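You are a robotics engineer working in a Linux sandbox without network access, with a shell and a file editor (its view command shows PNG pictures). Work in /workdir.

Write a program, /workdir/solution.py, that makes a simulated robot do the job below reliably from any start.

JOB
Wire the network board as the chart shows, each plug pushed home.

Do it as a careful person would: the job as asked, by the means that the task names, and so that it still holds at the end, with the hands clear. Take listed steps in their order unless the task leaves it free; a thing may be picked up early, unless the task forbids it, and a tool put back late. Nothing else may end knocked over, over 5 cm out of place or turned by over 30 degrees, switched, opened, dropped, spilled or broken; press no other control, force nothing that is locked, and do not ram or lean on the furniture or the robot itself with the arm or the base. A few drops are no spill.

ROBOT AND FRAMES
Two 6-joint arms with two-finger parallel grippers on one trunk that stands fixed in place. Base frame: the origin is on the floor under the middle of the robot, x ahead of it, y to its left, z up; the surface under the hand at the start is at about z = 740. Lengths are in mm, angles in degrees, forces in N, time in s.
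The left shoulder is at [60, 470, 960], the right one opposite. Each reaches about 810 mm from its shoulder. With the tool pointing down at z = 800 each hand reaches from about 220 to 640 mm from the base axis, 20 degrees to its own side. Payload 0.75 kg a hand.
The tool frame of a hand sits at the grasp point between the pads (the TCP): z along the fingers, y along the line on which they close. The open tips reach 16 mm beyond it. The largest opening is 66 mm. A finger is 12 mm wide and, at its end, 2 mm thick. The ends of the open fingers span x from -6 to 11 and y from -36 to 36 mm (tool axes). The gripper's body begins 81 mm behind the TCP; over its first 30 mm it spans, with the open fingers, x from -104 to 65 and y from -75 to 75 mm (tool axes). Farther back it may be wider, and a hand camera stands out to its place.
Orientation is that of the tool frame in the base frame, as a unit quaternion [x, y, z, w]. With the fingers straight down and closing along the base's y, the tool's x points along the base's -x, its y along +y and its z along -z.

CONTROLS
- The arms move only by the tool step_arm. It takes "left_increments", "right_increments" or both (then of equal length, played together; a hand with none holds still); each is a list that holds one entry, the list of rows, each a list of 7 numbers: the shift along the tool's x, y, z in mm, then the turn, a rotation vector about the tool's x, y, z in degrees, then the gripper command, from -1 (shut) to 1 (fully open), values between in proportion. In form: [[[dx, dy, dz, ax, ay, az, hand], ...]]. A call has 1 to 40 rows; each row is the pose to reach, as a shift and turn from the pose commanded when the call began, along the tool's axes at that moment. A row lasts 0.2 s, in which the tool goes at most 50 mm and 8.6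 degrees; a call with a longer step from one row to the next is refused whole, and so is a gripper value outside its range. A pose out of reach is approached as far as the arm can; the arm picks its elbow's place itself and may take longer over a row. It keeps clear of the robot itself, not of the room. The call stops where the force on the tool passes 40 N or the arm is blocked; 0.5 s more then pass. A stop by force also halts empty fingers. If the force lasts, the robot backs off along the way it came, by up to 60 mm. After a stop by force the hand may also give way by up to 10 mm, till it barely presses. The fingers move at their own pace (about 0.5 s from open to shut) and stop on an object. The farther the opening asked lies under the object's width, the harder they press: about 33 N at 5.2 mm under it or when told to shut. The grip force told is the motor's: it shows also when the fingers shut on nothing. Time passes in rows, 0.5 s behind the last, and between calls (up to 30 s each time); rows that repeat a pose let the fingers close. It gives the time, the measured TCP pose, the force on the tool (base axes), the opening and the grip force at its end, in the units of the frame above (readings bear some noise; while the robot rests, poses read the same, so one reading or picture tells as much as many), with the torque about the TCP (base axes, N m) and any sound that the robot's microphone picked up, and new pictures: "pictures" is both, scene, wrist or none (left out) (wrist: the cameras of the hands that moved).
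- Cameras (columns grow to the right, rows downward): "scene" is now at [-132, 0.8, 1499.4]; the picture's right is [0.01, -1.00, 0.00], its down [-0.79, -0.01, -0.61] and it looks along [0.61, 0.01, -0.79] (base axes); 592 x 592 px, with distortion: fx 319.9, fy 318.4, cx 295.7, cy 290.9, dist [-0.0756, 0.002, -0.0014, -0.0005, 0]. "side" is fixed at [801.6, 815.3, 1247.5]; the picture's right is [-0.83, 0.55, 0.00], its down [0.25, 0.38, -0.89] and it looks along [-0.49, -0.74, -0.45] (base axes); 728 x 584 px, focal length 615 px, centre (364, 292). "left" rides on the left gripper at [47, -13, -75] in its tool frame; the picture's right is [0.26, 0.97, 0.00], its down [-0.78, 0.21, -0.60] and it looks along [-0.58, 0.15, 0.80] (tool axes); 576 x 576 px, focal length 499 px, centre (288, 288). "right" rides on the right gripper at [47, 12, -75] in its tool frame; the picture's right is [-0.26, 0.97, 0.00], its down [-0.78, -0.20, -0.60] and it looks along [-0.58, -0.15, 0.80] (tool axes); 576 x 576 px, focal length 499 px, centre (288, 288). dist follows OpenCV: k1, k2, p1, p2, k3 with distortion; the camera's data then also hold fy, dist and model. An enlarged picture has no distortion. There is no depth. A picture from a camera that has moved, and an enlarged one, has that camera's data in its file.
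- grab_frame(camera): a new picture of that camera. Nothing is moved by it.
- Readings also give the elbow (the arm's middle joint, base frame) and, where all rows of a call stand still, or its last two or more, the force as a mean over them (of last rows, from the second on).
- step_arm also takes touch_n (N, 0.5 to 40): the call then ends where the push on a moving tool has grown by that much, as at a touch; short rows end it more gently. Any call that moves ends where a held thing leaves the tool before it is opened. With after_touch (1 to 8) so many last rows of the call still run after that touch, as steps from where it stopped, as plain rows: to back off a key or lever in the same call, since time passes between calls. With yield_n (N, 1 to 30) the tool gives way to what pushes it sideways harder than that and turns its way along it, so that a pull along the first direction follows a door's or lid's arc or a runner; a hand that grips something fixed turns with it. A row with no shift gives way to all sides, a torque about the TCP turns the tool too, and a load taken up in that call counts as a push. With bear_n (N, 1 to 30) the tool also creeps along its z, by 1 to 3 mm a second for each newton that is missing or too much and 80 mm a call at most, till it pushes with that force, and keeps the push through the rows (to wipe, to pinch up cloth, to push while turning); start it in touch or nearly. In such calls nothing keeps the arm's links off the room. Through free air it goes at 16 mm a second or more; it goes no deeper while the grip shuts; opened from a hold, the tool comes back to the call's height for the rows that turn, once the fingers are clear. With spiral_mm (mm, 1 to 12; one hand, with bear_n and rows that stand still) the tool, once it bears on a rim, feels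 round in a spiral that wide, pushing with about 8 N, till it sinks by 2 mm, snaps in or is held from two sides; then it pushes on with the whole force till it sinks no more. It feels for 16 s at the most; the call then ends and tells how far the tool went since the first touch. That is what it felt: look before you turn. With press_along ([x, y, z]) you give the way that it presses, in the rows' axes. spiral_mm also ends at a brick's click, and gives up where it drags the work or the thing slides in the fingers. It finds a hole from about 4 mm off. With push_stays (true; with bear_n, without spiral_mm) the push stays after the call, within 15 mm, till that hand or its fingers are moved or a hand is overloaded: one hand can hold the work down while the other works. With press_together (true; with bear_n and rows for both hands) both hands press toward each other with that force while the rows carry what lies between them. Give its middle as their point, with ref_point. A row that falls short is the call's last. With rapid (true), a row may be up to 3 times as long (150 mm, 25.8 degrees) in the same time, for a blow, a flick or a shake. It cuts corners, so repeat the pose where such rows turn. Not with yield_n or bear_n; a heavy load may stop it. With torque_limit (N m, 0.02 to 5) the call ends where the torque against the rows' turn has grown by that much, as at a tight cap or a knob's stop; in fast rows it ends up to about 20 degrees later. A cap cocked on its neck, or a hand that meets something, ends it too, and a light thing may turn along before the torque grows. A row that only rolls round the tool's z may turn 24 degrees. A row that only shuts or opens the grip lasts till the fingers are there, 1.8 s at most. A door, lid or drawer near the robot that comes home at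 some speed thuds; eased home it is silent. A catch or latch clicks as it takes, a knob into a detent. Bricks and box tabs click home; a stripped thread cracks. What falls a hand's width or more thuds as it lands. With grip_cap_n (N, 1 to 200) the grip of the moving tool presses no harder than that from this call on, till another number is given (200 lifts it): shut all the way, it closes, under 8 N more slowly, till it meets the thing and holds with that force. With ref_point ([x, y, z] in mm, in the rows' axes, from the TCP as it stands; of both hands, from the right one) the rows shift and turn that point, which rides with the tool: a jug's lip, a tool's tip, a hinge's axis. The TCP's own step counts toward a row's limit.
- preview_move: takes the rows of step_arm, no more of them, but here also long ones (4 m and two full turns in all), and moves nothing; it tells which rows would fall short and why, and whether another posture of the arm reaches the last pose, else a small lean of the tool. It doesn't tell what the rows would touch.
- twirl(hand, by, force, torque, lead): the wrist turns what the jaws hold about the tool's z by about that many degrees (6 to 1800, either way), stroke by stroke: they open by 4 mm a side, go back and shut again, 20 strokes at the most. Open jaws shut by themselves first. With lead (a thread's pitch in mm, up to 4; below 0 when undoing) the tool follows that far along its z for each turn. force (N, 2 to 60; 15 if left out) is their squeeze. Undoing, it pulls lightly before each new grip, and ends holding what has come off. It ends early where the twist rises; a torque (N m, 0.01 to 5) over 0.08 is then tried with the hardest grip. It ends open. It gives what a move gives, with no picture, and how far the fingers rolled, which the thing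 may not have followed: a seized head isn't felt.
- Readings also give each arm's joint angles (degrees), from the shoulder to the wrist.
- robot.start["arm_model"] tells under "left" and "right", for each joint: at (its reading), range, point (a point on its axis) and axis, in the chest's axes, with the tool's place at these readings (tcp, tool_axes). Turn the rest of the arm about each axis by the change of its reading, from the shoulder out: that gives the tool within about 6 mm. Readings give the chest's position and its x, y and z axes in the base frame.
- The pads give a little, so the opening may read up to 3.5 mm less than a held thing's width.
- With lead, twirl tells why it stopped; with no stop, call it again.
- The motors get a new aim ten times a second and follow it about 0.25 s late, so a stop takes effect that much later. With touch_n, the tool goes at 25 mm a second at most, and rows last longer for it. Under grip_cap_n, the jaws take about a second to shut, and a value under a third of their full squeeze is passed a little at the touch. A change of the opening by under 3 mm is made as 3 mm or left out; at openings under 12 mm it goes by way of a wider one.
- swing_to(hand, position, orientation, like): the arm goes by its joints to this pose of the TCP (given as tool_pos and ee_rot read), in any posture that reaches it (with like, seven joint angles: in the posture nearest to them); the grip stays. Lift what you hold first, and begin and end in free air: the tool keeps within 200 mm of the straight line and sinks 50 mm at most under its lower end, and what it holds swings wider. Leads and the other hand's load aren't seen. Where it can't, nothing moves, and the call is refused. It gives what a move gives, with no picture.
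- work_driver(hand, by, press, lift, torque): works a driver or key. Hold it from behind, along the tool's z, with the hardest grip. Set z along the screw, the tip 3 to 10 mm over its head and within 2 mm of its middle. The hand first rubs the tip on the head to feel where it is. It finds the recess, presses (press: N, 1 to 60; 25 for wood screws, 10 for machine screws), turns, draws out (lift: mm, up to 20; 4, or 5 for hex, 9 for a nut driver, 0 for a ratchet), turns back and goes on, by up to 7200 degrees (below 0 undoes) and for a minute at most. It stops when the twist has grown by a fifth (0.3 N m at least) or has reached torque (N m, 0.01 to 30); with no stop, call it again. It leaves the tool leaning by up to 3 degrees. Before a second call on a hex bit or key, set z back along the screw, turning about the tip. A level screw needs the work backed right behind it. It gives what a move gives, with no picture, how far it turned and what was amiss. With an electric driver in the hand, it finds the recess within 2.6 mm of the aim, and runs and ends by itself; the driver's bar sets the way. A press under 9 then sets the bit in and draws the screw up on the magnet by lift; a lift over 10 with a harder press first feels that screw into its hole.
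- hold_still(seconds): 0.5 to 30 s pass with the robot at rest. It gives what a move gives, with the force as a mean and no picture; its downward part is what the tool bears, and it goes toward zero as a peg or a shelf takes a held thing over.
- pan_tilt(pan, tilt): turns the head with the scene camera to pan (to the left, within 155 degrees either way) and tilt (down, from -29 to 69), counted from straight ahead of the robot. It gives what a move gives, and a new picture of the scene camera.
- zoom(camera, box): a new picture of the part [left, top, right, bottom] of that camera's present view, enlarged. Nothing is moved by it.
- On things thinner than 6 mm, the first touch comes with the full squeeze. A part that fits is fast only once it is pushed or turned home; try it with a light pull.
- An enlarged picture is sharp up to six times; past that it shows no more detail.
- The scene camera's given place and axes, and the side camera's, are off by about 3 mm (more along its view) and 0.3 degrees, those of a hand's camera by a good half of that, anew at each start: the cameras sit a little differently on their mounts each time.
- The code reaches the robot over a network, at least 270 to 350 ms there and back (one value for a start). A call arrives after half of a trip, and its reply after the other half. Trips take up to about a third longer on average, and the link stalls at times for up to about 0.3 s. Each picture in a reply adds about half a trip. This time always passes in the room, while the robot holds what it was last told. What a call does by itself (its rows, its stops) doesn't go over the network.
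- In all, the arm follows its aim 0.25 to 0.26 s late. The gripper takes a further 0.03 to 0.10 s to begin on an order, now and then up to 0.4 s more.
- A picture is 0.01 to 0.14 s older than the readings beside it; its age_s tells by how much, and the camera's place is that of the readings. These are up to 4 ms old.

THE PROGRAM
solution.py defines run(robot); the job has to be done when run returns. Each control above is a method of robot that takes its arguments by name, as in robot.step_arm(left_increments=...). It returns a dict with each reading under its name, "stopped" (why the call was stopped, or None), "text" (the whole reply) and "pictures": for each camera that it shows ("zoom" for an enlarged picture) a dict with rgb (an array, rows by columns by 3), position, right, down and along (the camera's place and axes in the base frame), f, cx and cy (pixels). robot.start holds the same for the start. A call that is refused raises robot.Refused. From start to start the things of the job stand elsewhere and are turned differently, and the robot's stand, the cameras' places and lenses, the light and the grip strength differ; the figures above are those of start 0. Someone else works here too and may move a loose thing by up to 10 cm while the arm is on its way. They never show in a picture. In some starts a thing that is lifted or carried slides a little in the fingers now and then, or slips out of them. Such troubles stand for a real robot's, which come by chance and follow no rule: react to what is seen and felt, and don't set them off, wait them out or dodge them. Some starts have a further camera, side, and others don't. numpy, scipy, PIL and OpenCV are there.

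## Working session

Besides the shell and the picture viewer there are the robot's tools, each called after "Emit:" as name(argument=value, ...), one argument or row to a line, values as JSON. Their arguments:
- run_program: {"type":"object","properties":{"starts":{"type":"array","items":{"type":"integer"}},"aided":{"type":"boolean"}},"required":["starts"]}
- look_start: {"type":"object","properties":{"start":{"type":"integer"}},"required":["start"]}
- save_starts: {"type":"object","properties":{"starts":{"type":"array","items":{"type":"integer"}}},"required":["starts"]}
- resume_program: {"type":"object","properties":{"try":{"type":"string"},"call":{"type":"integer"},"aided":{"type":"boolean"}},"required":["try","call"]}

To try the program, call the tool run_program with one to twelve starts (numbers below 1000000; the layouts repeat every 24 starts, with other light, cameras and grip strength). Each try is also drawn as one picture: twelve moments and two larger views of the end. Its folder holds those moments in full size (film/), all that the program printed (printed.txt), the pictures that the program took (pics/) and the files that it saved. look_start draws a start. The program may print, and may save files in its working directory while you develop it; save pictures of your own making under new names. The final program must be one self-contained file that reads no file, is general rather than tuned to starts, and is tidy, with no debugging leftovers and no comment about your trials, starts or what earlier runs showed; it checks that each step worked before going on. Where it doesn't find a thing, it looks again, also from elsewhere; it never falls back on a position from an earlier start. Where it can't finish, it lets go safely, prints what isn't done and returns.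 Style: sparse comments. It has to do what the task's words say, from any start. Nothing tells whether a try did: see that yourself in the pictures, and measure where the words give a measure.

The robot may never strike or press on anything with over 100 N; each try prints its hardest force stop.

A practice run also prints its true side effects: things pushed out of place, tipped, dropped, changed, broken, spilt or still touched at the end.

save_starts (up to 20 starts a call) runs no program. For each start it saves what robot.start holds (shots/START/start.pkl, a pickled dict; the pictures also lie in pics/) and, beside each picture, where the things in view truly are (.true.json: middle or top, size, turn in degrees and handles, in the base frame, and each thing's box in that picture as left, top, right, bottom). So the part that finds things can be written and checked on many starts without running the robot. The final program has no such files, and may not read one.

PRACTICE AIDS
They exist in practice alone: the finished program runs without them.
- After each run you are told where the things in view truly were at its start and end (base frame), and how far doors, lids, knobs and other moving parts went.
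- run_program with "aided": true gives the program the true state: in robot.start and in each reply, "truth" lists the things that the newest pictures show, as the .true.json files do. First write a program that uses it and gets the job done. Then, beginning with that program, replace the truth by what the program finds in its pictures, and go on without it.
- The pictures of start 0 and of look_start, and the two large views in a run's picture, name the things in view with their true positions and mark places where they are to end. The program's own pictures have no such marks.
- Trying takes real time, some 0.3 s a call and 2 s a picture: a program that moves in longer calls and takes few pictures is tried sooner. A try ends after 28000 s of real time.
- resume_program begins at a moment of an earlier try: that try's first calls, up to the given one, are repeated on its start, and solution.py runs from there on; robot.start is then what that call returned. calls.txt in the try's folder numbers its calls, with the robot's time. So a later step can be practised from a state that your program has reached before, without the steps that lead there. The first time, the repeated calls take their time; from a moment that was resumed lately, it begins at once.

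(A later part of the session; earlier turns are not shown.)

View /workdir/tmp/m.png

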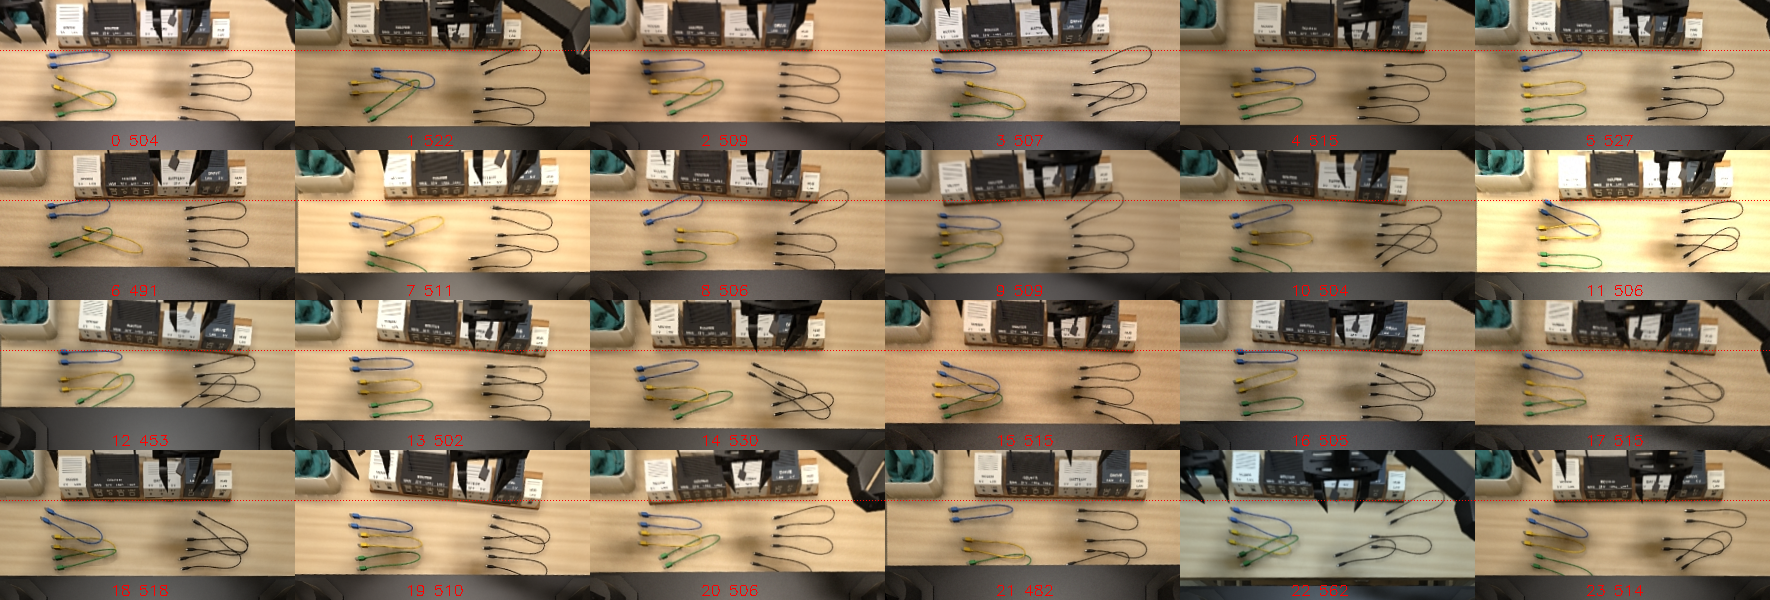

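```bash
cd /workdir && ls && wc -l src/*.py dev/*.py
```

```text
build.sh
dev
pics
runs
shots
solution.py
src
start0
tmp
  206 src/a_geom.py
  139 src/b_models.py
  224 src/c_arm.py
   50 dev/base0.py
  104 dev/cal1.py
   86 dev/cal2.py
   42 dev/cal3.py
   24 dev/cal4.py
   40 dev/cal5.py
   22 dev/e1.py
   22 dev/e2.py
   75 dev/e3.py
   10 dev/e3m.py
   16 dev/e4.py
   23 dev/e5.py
   21 dev/e6.py
   17 dev/lag.py
   16 dev/lib.py
    7 dev/plug1.py
   27 dev/plug2.py
   36 dev/rec.py
   21 dev/u.py
 1228 total
```

```bash
cd /workdir && cat src/a_geom.py src/b_models.py
```

```text
"""Wires the network board: finds the leads, then plugs each end in under the hand cameras' guidance."""
import cv2
import numpy as np
from scipy import ndimage
from scipy.optimize import least_squares
from scipy.spatial import cKDTree
from scipy.spatial.transform import Rotation

TABLE_Z = 740.0


# ---------------------------------------------------------------- geometry

def rigid(axes=np.eye(3), at=(0, 0, 0)):
    pose = np.eye(4)
    pose[:3, :3], pose[:3, 3] = axes, at
    return pose


def shift(x=0.0, y=0.0, z=0.0):
    return rigid(at=(x, y, z))


def turn(x=0.0, y=0.0, z=0.0):
    return rigid(cv2.Rodrigues(np.radians([x, y, z]))[0])


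def twist(six):
    """The pose given by a shift (mm) and a rotation vector (degrees)."""
    return shift(*six[:3]) @ turn(*six[3:])


def untwist(pose):
    return np.r_[pose[:3, 3], Rotation.from_matrix(pose[:3, :3]).as_rotvec(degrees=True)]


def inverse(pose):
    return rigid(pose[:3, :3].T, -pose[:3, :3].T @ pose[:3, 3])


def carry(pose, points):
    return np.asarray(points, float) @ pose[:3, :3].T + pose[:3, 3]


def norm(vectors):
    return np.linalg.norm(vectors, axis=-1)


def unit(vectors):
    return vectors / (norm(vectors)[..., None] + 1e-12)


def wrap(angle):
    return (angle + 180) % 360 - 180


def heading(direction):
    return np.degrees(np.arctan2(direction[1], direction[0]))


def sample(image, pixels):
    """The image at fractional (column, row) places; zero outside it."""
    flat = np.asarray(pixels, np.float32).reshape(-1, 2)
    rows = np.pad(flat, ((0, 1024 - len(flat) % 1024), (0, 0))).reshape(-1, 1024, 2)
    values = cv2.remap(image, rows, None, cv2.INTER_LINEAR).reshape(-1, *image.shape[2:])
    return values[:len(flat)].reshape(np.shape(pixels)[:-1] + image.shape[2:])


# ---------------------------------------------------------------- fitting edge models to pictures

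class View:
    """A picture with its pinhole camera; `free` marks the pixels that the gripper does not cover."""

    def __init__(self, picture):
        self.rgb = cv2.GaussianBlur(np.asarray(picture["rgb"], np.float32), (0, 0), 0.7)
        self.focal = np.array([picture["f"], picture.get("fy", picture["f"])])
        self.centre = np.array([picture["cx"], picture["cy"]]) - 0.5
        u, _, v = np.linalg.svd(np.array([picture[k] for k in ("right", "down", "along")], float).T)
        self.pose = rigid(u @ v, picture["position"])
        self.free = np.zeros(self.rgb.shape[:2], np.float32)
        self.free[2:-2, 2:-2] = 1

    def pixels(self, points):
        """Where points in the camera's own frame show."""
        depth = points[..., 2:]
        return np.where(depth > 10, points[..., :2] / np.maximum(depth, 10) * self.focal + self.centre, -1e4)

    def project(self, points):
        return self.pixels(carry(inverse(self.pose), points))

    def shows(self, pixels):
        return sample(self.free, pixels) > 0.99


class Edges:
    """Points on edges with their tangents. Seen along the tangent, the picture is brighter on the left
    where sign is 1 and darker where it is -1; 0 stands for either. Weight 0 is for coarse search only."""

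    def __init__(self, rows):
        self.rows = np.asarray(rows, float).reshape(-1, 9)
        self.points, self.tangents = self.rows[:, :3], self.rows[:, 3:6]
        self.sign, self.weight, self.part = self.rows[:, 6:].T

    def only(self, keep):
        return Edges(self.rows[keep])

    def seen(self, view, in_camera):
        at = view.pixels(carry(in_camera, self.points))
        way = unit(view.pixels(carry(in_camera, self.points + 0.1 * self.tangents)) - at)
        return at, np.stack([way[:, 1], -way[:, 0]], -1)


def edge_line(start, end, step, sign, weight, part=-1):
    start, end = np.array(start, float), np.array(end, float)
    count = max(2, int(norm(end - start) / step))
    return [[*(start + (end - start) * t), *unit(end - start), sign, weight, part]
            for t in np.linspace(0, 1, count + 2)[1:-1]]


def find_edges(view, edges, in_camera, reach):
    """For each model point, the best step in the picture within reach across the edge."""
    at, normal = edges.seen(view, in_camera)
    steps = np.arange(-reach - 1.5, reach + 1.51, 0.5)
    line = at[:, None] + normal[:, None] * steps[:, None]
    colour = sample(view.rgb, line)
    change = colour[:, 4:] - colour[:, :-4]
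    rise = np.where(edges.sign[:, None] == 0, norm(change) / 1.73, change.mean(2) * edges.sign[:, None])
    free = view.shows(line)
    before, here, after = rise[:, :-2], rise[:, 1:-1], rise[:, 2:]
    peaks = (here >= before) & (here >= after) & free[:, :-6] & free[:, 6:] & (here > 4)
    merit = np.where(peaks, np.sqrt(np.abs(here)) * np.exp(-0.5 * (steps[3:-3] / reach) ** 2), 0)
    pick = np.arange(len(at)), merit.argmax(1)
    fine = 0.25 * (before[pick] - after[pick]) / np.minimum(before[pick] - 2 * here[pick] + after[pick], -1e-6)
    offset = steps[3:-3][pick[1]] + np.clip(fine, -0.5, 0.5)
    return at + normal * offset[:, None], normal, merit[pick] > 0, view.shows(at)


class Fit:
    """Robust fit of parameters x, so that the model at place(x) lies on the edges of one or more views.
    model(view, in_camera) gives the edges; spread is the prior's width round zero."""

    def __init__(self, views, model, place, spread, start=None, reaches=(6, 4, 3, 2, 2), noise=1.0):
        spread = np.asarray(spread, float)
        x = np.zeros(len(spread)) if start is None else np.array(start, float)
        for reach in reaches:
            matches, parts, hits = [], [], []
            for view in views:
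                to_camera = inverse(view.pose)
                edges = model(view, to_camera @ place(x))
                edges = edges.only(edges.weight > 0)
                at, normal, found, shown = find_edges(view, edges, to_camera @ place(x), reach)
                found &= shown
                matches.append((view, to_camera, edges.only(found), at[found], normal[found]))
                parts.append(edges.part[shown])
                hits.append(found[shown])

            def misses(x):
                pose = place(x)
                return np.concatenate([((view.pixels(carry(to_camera @ pose, edges.points)) - at) * normal).sum(1)
                                       for view, to_camera, edges, at, normal in matches])

            trust = np.concatenate([m[2].weight for m in matches]) / noise
            for _ in range(3):
                miss = misses(x)
                slope = np.stack([(misses(x + 0.01 * e) - miss) / 0.01 for e in np.eye(len(x))], 1)
                weight = trust ** 2 / (1 + (miss / (0.3 * reach)) ** 2) ** 2
                self.certainty = slope.T @ (slope * weight[:, None])
                x -= np.linalg.solve(self.certainty + np.diag(spread ** -2),
                                     slope.T @ (weight * miss) + x / spread ** 2)
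        self.x, self.pose = x, place(x)
        self.part, self.hit = np.concatenate(parts), np.concatenate(hits)
        self.hit[self.hit.copy()] = np.abs(misses(x)) < 0.5 * reaches[-1]

    def support(self, *parts):
        """The share of these parts' visible edge points that the picture bears out."""
        chosen = np.isin(self.part, parts) if parts else np.ones(len(self.hit), bool)
        return self.hit[chosen].sum() / max(chosen.sum(), 1)


def gradients(view, blur):
    """Unit-like gradient of brightness, and the structure tensor of colour for edges of either sign."""
    colour = np.log(cv2.GaussianBlur(view.rgb, (0, 0), blur) + 15)
    gx, gy = (cv2.Sobel(colour, -1, *order) / 8 for order in ((1, 0), (0, 1)))
    free = cv2.erode(view.free, np.ones((5, 5)))
    power = (gx ** 2 + gy ** 2).mean(2) + (0.025 / blur) ** 2
    signed = [g.mean(2) / np.sqrt(power) for g in (gx, gy)]
    unsigned = [(gx * gx - gy * gy).mean(2) / power, 2 * (gx * gy).mean(2) / power]
    return np.stack(signed + unsigned) * free


def slide(view, field, edges, in_camera, reach, step=2):
    """The shift in the picture that best lays the edges on the gradient field, and its score."""
    at, normal = edges.seen(view, in_camera)
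    field, reach = field[:, ::step, ::step], int(reach / step)
    at = np.rint(at / step).astype(int)
    near = ((at >= -reach) & (at < np.array(field.shape[:0:-1]) + reach)).all(1)
    padded = np.pad(field, ((0, 0), (2 * reach, 2 * reach), (2 * reach, 2 * reach)))
    score = np.zeros((2 * reach + 1, 2 * reach + 1), np.float32)
    for (col, row), (a, b), sign in zip(at[near] + reach, normal[near].tolist(), edges.sign[near].tolist()):
        patch = padded[:, row:row + 2 * reach + 1, col:col + 2 * reach + 1]
        if sign:
            score += sign * a * patch[0] + sign * b * patch[1]
        else:
            score += 0.7 * (a * a - b * b) * patch[2] + 1.4 * a * b * patch[3]
    row, col = np.unravel_index(score.argmax(), score.shape)
    return float(score.max()), (np.array([col, row]) - reach) * step


# ---------------------------------------------------------------- the board
# Board frame: origin on the table below the socket faces, x into the sockets, y to the left, z up.

SOCKET_Z = 32.2
SOCKET_Y = (293, 250, 177, 136, 95, 53, -18, -60, -102, -172, -216, -289)
NETWORK_SOCKETS = (1, 2, 4, 5, 9, 11)
DARK_SOCKETS = (2, 3, 4, 5, 9, 10)
BOXES = (  # left, right, height, depth, and the vents' front, back, left, right
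    (320, 220, 60.0, 114.2, 51.9, 103.7, 306, 234),
    (204, 24, 58.0, 123.6, 47.9, 113.4, 179, 49),
    (10, -130, 56.0, 98.9, 50.6, 88.4, -10, -110),
    (-144, -244, 79.6, 119.1, 45.7, 109.1, -158, -230),
    (-257, -321, 52.0, 71.2, 51.0, 60.6, -267, -313))


def board_edges():
    rows = []
    for socket, y in enumerate(SOCKET_Y):
        frame_sign = -1 if socket in DARK_SOCKETS else 1
        if socket in NETWORK_SOCKETS:
            for a, b, z, sign in ((6.5, 4.5, SOCKET_Z, 1), (9.55, 8.6, SOCKET_Z + 0.26, frame_sign)):
                corners = [(0, y + a, z + b), (0, y - a, z + b), (0, y - a, z - b), (0, y + a, z - b)]
                for k in range(4):
                    rows += edge_line(corners[k - 1], corners[k], 2.2 * b / 4.5, sign, 1, socket)
        else:
            for radius, sign in ((3.2, 1), (6.55, frame_sign)):
                rows += [[0, y + radius * np.cos(t), SOCKET_Z + radius * np.sin(t), 0, -np.sin(t), np.cos(t),
                          sign, 1, socket] for t in np.arange(16) * np.pi / 8]
    rows += edge_line((-1, 335, 2.2), (-1, -335, 2.2), 7.5, 1, 0.5)
    for y in (335, -335):
        rows += edge_line((60, y, 13.6), (0, y, 13.6), 7.5, 0, 0.3)
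    for left, right, height, depth, front, back, vent_left, vent_right in BOXES:
        rows += edge_line((depth, left, height - 0.6), (depth, right, height - 0.6), 8, 0, 0.5)
        rows += edge_line((front, vent_left, height), (front, vent_right, height), 12, -1, 0.3)
        rows += edge_line((back, vent_left, height), (back, vent_right, height), 12, 1, 0.3)
        rows += edge_line((0.7, left, height - 0.7), (0.7, right, height - 0.7), 8, 0, 0)
        for y in (left, right):
            rows += edge_line((0, y, 14), (0, y, height), 7.5, 0, 0)
            rows += edge_line((0, y, height), (depth, y, height), 13, 0, 0)
    return Edges(rows)


BOARD = board_edges()


def socket_pose(board, socket):
    return board @ shift(0, SOCKET_Y[socket], SOCKET_Z)


def search(view, field, edges, in_camera, rolls, depths, reach):
    """Coarse search over the camera's roll, distance and aim; gives the model's best pose in the camera."""
    tries = [turn(z=roll) @ shift(z=depth) @ in_camera for roll in rolls for depth in depths]
    found = [slide(view, field, edges, pose, reach) for pose in tries]
    best = int(np.argmax([score for score, _ in found]))
    across, down = np.degrees(found[best][1] / view.focal)
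    return turn(-down, across) @ tries[best]


# ---------------------------------------------------------------- the fingers

FINGER = np.array([(12.85, 13.24, -9.0), (8.47, 0.14, 16.11), (-1.65, -0.13, 15.42), (-14.16, 3.38, -19.0)])


def finger_outlines(opening):
    return [(side, (FINGER + (0, opening / 2, 0)) * (1, side, 1)) for side in (1, -1)]


def finger_edges(opening):
    return Edges([row for side, line in finger_outlines(opening) for start, end in zip(line, line[1:])
                  for row in edge_line(start, end, 1.5, -side, 1)])


def hide_fingers(view, tool, opening):
    for _, line in finger_outlines(opening):
        outer, back, front, inner = view.project(carry(tool, line))
        outline = [back + 3000 * unit(outer - back), back, front, front + 3000 * unit(inner - front)]
        cv2.fillPoly(view.free, [np.int32(outline)], 0)
        cv2.polylines(view.free, [np.int32(outline)], False, 0, 7)


# ---------------------------------------------------------------- the plugs
# Plug frame: origin in the middle of the shoulder where the nose leaves the body, x along the nose, z up.

def ring(x, radius):
    return [(x, radius * np.cos(t), radius * np.sin(t)) for t in np.arange(40) * np.pi / 20]


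def oblong(x, half_y, half_z):
    return [(x, a * half_y, b * half_z) for a in (1, -1) for b in (1, -1)]


def rounded_box(length, half_y, half_z, radius):
    octant = unit(np.array([(a, b, 4.0 - a - b) for a in range(5) for b in range(5 - a)]))
    corner = np.array([length / 2, half_y, half_z]) + radius * (octant - 1)
    return np.concatenate([corner * (a, b, c) for a in (1, -1) for b in (1, -1) for c in (1, -1)]) - (length / 2, 0, 0)


NOSE, BODY, BOOT = range(3)


class Shape:
    """A plug as three convex solids, one behind the other."""

    def __init__(self, nose, body, boot):
        self.solids = [np.array(solid, float) for solid in (nose, body, boot)]
        self.nose = self.solids[NOSE][:, 0].max()
        self.body, self.tail = -self.solids[BODY][:, 0].min(), -self.solids[BOOT][:, 0].min()
        self.width, self.height = 2 * self.solids[BODY][:, 1:].max(0)

    def hulls(self, view, in_camera):
        for solid in self.solids:
            pixels = np.float32(view.pixels(carry(in_camera, solid)))
            order = cv2.convexHull(pixels, returnPoints=False)[:, 0]
            yield solid[order], pixels[order]

    def edges(self, view, in_camera):
        """The visible outlines of the three solids."""
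        hulls = list(self.hulls(view, in_camera))
        from_behind = inverse(in_camera)[0, 3] < 0
        hidden_by = ((BODY,), (BOOT,), (BODY,)) if from_behind else ((), (NOSE, BOOT), (BODY,))
        rows = []
        for part, (corners, pixels) in enumerate(hulls):
            sides = np.roll(corners, -1, 0) - corners
            ends = np.r_[0, np.cumsum(norm(np.roll(pixels, -1, 0) - pixels))]
            places = np.interp(np.arange(2, min(ends[-1], 1500), 4.0), ends, np.arange(len(ends)))
            side = places.astype(int)
            points = corners[side] + sides[side] * (places - side)[:, None]
            for point, tangent, pixel in zip(points, unit(sides[side]), view.pixels(carry(in_camera, points)).tolist()):
                if all(cv2.pointPolygonTest(hulls[other][1], pixel, True) < -2 for other in hidden_by[part]):
                    rows.append([*point, *tangent, 0, 1, part])
        return Edges(rows)


NETWORK = Shape(oblong(0, 4, 6.1) + oblong(10, 4, 6.1) + oblong(12, 3.2, 5.2), rounded_box(24, 6.5, 7.5, 1.6),
                ring(-24, 4.3) + ring(-36, 2.8))
POWER = Shape(ring(0, 2.75) + ring(7.7, 2.75) + ring(9.5, 1.65), ring(0, 5.45) + ring(-23.4, 5.45),
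              ring(-23.4, 4.45) + ring(-35.8, 2.4))
```

```bash
cd /workdir && cat src/c_arm.py dev/rec.py build.sh
```

```text
# ---------------------------------------------------------------- the arms

JOINTS = [0, 1, 3, 4, 5, 6]
WRIST = shift(z=-200)
PLAY = np.array([0.28, 0.5, 0.3, 0.1, 0.1, 0.08])  # degrees by which friction makes each joint trail
GIVE = np.array([0.78, 0.25, 0.215, 1.1, 0.5, 1.0])  # degrees per newton metre
OFFSET_SPREAD = np.array([1.2, 0.8, 0.9, 3.5, 1.8, 2.5])


class Setback(Exception):
    """A step did not work; it may be tried again."""


def aim(yaw, pitch):
    """The hand pointing down, then leaning forward by pitch toward the heading yaw."""
    return turn(z=yaw) @ turn(y=180 - pitch)


class Arm:
    """One arm. Poses are where the hand truly is: the readings corrected by the rig's joint offsets."""

    def __init__(self, rig, side):
        self.rig, self.side = rig, side
        self.outward = 1 if side == "left" else -1
        self.slot = slice(0, 6) if side == "left" else slice(6, 12)
        model = rig.now["arm_model"][side]
        self.chest = rigid(np.array(rig.now["chest axes"]).T, rig.now["chest position"])
        self.zero, self.limits, self.points, self.axes = (
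            np.array(model[key], float)[JOINTS] for key in ("at", "range", "point", "axis"))
        self.tip = rigid(Rotation.from_matrix(np.array(model["tool_axes"]).T).as_matrix(), model["tcp"])
        self.command, self.lead, self.grip = self.reading, np.zeros(6), 1.0
        self.mount = inverse(self.reading) @ View(rig.now["pictures"][side]).pose

    def read(self, name):
        return np.array(self.rig.now[f"{self.side}_{name}"], float)

    @property
    def reading(self):
        return rigid(Rotation.from_quat(self.read("ee_rot")).as_matrix(), self.read("tool_pos"))

    @property
    def offsets(self):
        return self.rig.state[self.slot]

    @property
    def joints(self):
        return self.solve(self.reading, self.read("joint angles")[JOINTS]) + self.offsets

    @property
    def pose(self):
        return self.chain(self.joints)[0]

    def chain(self, joints):
        """The tool's pose, and each joint's axis and a point on it."""
        pose, axes, points = self.chest, [], []
        for axis, point, angle in zip(self.axes, self.points, joints - self.zero):
            axes.append(pose[:3, :3] @ axis)
            points.append(carry(pose, point))
            spin = cv2.Rodrigues(axis * np.radians(angle))[0]
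            pose = pose @ rigid(spin, point - spin @ point)
        return pose @ self.tip, np.array(axes), np.array(points)

    def solve(self, pose, joints):
        """The joint angles nearest to the given ones that reach the pose, as far as it can be reached."""
        joints = np.array(joints, float)
        for _ in range(25):
            now, axes, points = self.chain(joints)
            wrist = (now @ WRIST)[:3, 3]
            miss = np.r_[(pose @ WRIST)[:3, 3] - wrist, 5 * untwist(pose @ inverse(now))[3:]]
            if norm(miss) < 0.05:
                break
            slope = np.vstack([np.radians(np.cross(axes, wrist - points)).T, 5 * axes.T])
            step = np.linalg.solve(slope.T @ slope + 0.01 * np.eye(6), slope.T @ miss).reshape(2, 3)
            joints += (step / np.maximum(1, norm(step) / 40)[:, None]).ravel()
            joints[2] = np.clip(joints[2], 20, 175)
        return joints

    def posture(self, pose):
        """The joint angles for a pose, with the wrist turned the easier way; None if out of reach."""
        joints = self.solve(pose, (30, 10, 110, 0, 50, 30))
        ways = [wrap(joints), wrap(joints * (1, 1, 1, 1, -1, 1) + (0, 0, 0, 180, 0, 180))]
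        ways = [way for way in ways if (way > self.limits[:, 0] + 6).all() and (way < self.limits[:, 1] - 6).all()]
        if not ways or norm(untwist(inverse(pose) @ self.chain(joints)[0])) > 1:
            return None
        return min(ways, key=lambda way: abs(way[3]) + 0.3 * abs(way[5]))

    def path(self, start, goal, pace):
        """Joint angles, row by row, that take the tool's centre along a straight line, easing in and out."""
        here, there = self.chain(start)[0][:3, 3], self.chain(goal)[0][:3, 3]
        count = int(np.ceil(1.6 * max(norm(there - here) / pace, norm(goal - start) / 7, 0.1)))
        rows = []
        for share in (1 - np.cos(np.linspace(0, np.pi, count + 1)[1:])) / 2:
            joints = start + share * (goal - start)
            for _ in range(3):
                pose, axes, points = self.chain(joints)
                slope = np.radians(np.cross(axes, pose[:3, 3] - points))[:3]
                miss = here + share * (there - here) - pose[:3, 3]
                joints[:3] += np.linalg.solve(slope @ slope.T + 0.3 * np.eye(3), slope @ miss)
            rows.append(joints)
        return rows

    def send(self, commands, look=False, rest=0, **options):
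        """Plays commanded poses as rows, split as finely and into as many calls as the robot asks."""
        poses = [self.command]
        for command in commands:
            last = poses[-1]
            step = untwist(inverse(last) @ command)
            count = int(max(norm(step[:3]) / 45, norm(step[3:]) / 8)) + 1
            poses += [last @ twist(step * (k + 1) / count) for k in range(count)]
        poses = poses[1:] + poses[-1:] * rest
        while poses:
            batch, poses = poses[:40], poses[40:]
            rows = [[*untwist(inverse(self.command) @ pose).tolist(), self.grip] for pose in batch]
            if look and not poses:
                options["pictures"] = "wrist"
            reply = self.rig.call("step_arm", **{f"{self.side}_increments": [rows]}, **options)
            self.command = batch[-1]
            if reply["stopped"]:
                self.command = self.reading
                raise Setback(f"the {self.side} arm was stopped: {reply['stopped']}")
        return self.view(reply["pictures"][self.side]) if look else None

    def follow(self, path, afresh=False, **options):
        """Moves along joint angles, leading each joint by its play in the way that it is going."""
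        last = self.joints
        bias = self.solve(self.command, last - self.offsets) + self.offsets - last - self.lead
        commands = []
        for row, joints in enumerate(path):
            self.lead, last = np.clip(self.lead + 5 * (joints - last), -PLAY, PLAY), joints
            kept = 1 - (row + 1) / len(path) if afresh else 1
            commands.append(self.chain(joints - self.offsets + self.lead + kept * bias)[0])
        return self.send(commands, **options)

    def glide(self, pose, pace=8.0, **options):
        """A short move that keeps the arm's posture."""
        start = self.joints
        return self.follow(self.path(start, self.solve(pose, start), pace), **options)

    def travel(self, *poses, pace=35.0, **options):
        """A long move through free air, by way of these poses."""
        path = [self.joints]
        for pose in poses:
            goal = self.posture(pose)
            if goal is None:
                raise Setback(f"the {self.side} arm cannot reach {pose[:3, 3].round()}")
            path += self.path(path[-1], goal, pace)
        return self.follow(path[1:], afresh=True, **options)

    def jaws(self, opening, rest=3, **options):
        self.grip = float(np.clip(opening / 33 - 1, -1, 1))
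        return self.send([], rest=rest, **options)

    def view(self, picture):
        view, pose = View(picture), self.pose
        view.pose = pose @ self.mount
        hide_fingers(view, pose, self.read("opening"))
        return view

    def find_mount(self):
        """Finds from the fingers' outline where the camera sits on the hand."""
        view = View(self.rig.now["pictures"][self.side])
        view.pose, edges = np.eye(4), finger_edges(self.read("opening"))
        field, in_camera = gradients(view, 2), inverse(self.mount)
        rough = search(view, field, edges, in_camera, [0], range(-6, 7, 2), 40)
        start = np.r_[carry(in_camera, FINGER[1]) - carry(rough, FINGER[1]), 0, 0, 0]
        fit = Fit([view], lambda *_: edges, lambda x: inverse(twist(x)) @ in_camera,
                  [1.6] * 3 + [0.17] * 3, start, (12, 8, 6, 4, 3, 2))
        if fit.support() > 0.7:
            self.mount = inverse(fit.pose)
        return fit.support() > 0.7


class Rig:
    """The robot, with a Kalman filter over both arms' joint offsets and the board's place and heading."""

    def __init__(self, robot):
        self.robot, self.now = robot, robot.start
        self.state = np.zeros(15)
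        self.cover = np.diag(np.r_[OFFSET_SPREAD, OFFSET_SPREAD, 6, 6, 0.5] ** 2)
        self.arms = self.left, self.right = Arm(self, "left"), Arm(self, "right")

    def call(self, control, **arguments):
        reply = getattr(self.robot, control)(**arguments)
        if "left_tool_pos" in reply:
            self.now = reply
        return reply

    @property
    def board(self):
        return self.board_at(self.state)

    @staticmethod
    def board_at(state):
        return shift(*state[12:14], TABLE_Z + 2) @ turn(z=state[14])

    def sight_board(self, arm, view, wide=False, least=0.45):
        """Fits the board in a hand's picture and, if the fit is sound, learns from it."""
        readings = arm.joints - arm.offsets

        def in_camera(change):
            state = self.state + change[:15]
            hand = arm.chain(readings + state[arm.slot])[0] @ twist(change[15:])
            return inverse(hand @ arm.mount) @ self.board_at(state)

        expected = in_camera(np.zeros(21))
        slope = np.stack([untwist(in_camera(0.01 * e) @ inverse(expected)) / 0.01 for e in np.eye(21)], 1)
        drift = np.r_[np.zeros(12), 0.2, 0.2, 0.03, 0.3, 0.3, 0.3, 0.2, 0.2, 0.2]
        drift[arm.slot] = 0.06 * OFFSET_SPREAD
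        cover = np.pad(self.cover, (0, 6)) + np.diag(drift ** 2)
        root = np.linalg.cholesky(slope @ cover @ slope.T)
        rough = expected
        if wide:
            field = gradients(view, 2)
            rough = search(view, field, BOARD, rough, np.arange(-7.5, 7.6, 1.5), range(-12, 13, 6), 80)
            rough = search(view, field, BOARD, rough, (-1, 0, 1), (-4, 0, 4), 14)
        fit = Fit([view], lambda *_: BOARD, lambda x: view.pose @ twist(root @ x) @ expected, np.ones(6),
                  np.linalg.solve(root, untwist(rough @ inverse(expected))), (10, 8, 6, 4, 3, 2), noise=1.5)
        if fit.support() >= least:
            gain = np.linalg.solve(root, slope @ cover).T
            self.state = self.state + (gain @ fit.x)[:15]
            self.cover = (cover - gain @ (np.eye(6) - np.linalg.inv(fit.certainty + np.eye(6))) @ gain.T)[:15, :15]
        return fit


import pickle, time, traceback
np.set_printoptions(suppress=True, linewidth=200, precision=2)
class Rec:
    def __init__(s, robot):
        s.r = robot; s.log = []; s.start = robot.start; s.Refused = robot.Refused; s.n = 0; s.truth = robot.start.get('truth'); s.notes = []
        s.keep('start', {}, robot.start)
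    def keep(s, name, kw, r):
        d = {k: v for k, v in r.items() if k != 'pictures'}
        d['pictures'] = {c: {k: v for k, v in p.items() if k != 'rgb'} for c, p in (r.get('pictures') or {}).items()}
        s.log.append((s.n, name, kw, d))
        if r.get('truth'): s.truth = r['truth']
        if 'time_s' in r: s.t = r['time_s']
    def __getattr__(s, name):
        f = getattr(s.r, name)
        def g(**kw):
            s.n += 1
            r = f(**kw)
            s.keep(name, kw, r)
            for l in r['text'].split('\n'):
                if 'time_s' in r and not l.startswith(('time_s', 'left_', 'right_', 'chest', 'head pan', 'left joints allow', 'right joints allow')): log('  >>', l)
            return r
        return g
def log(*a):
    print(f'[{REC.n} {REC.t:.0f}s]', *[round(float(x), 2) if isinstance(x, (float, np.floating)) else x for x in a], file=LOGF, flush=True)
def note(tag, **kw):
    REC.notes.append((REC.n, tag, kw))
_main = globals().get('main') or run
def run(robot):
    global REC, LOGF
    REC = Rec(robot); LOGF = open('log.txt', 'w'); t = time.time()
    try: _main(REC)
    except Exception: log(traceback.format_exc()); print(traceback.format_exc()[-600:])
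    finally:
        pickle.dump(REC.log, open('log.pkl', 'wb')); pickle.dump(REC.notes, open('notes.pkl', 'wb')); log('real', time.time() - t, 'cpu', time.process_time())
#!/bin/bash
# build.sh [extra dev files]: src + extras + recorder
cd /workdir; cat src/*.py "$@" dev/rec.py > solution.py; python -c "import solution"
```

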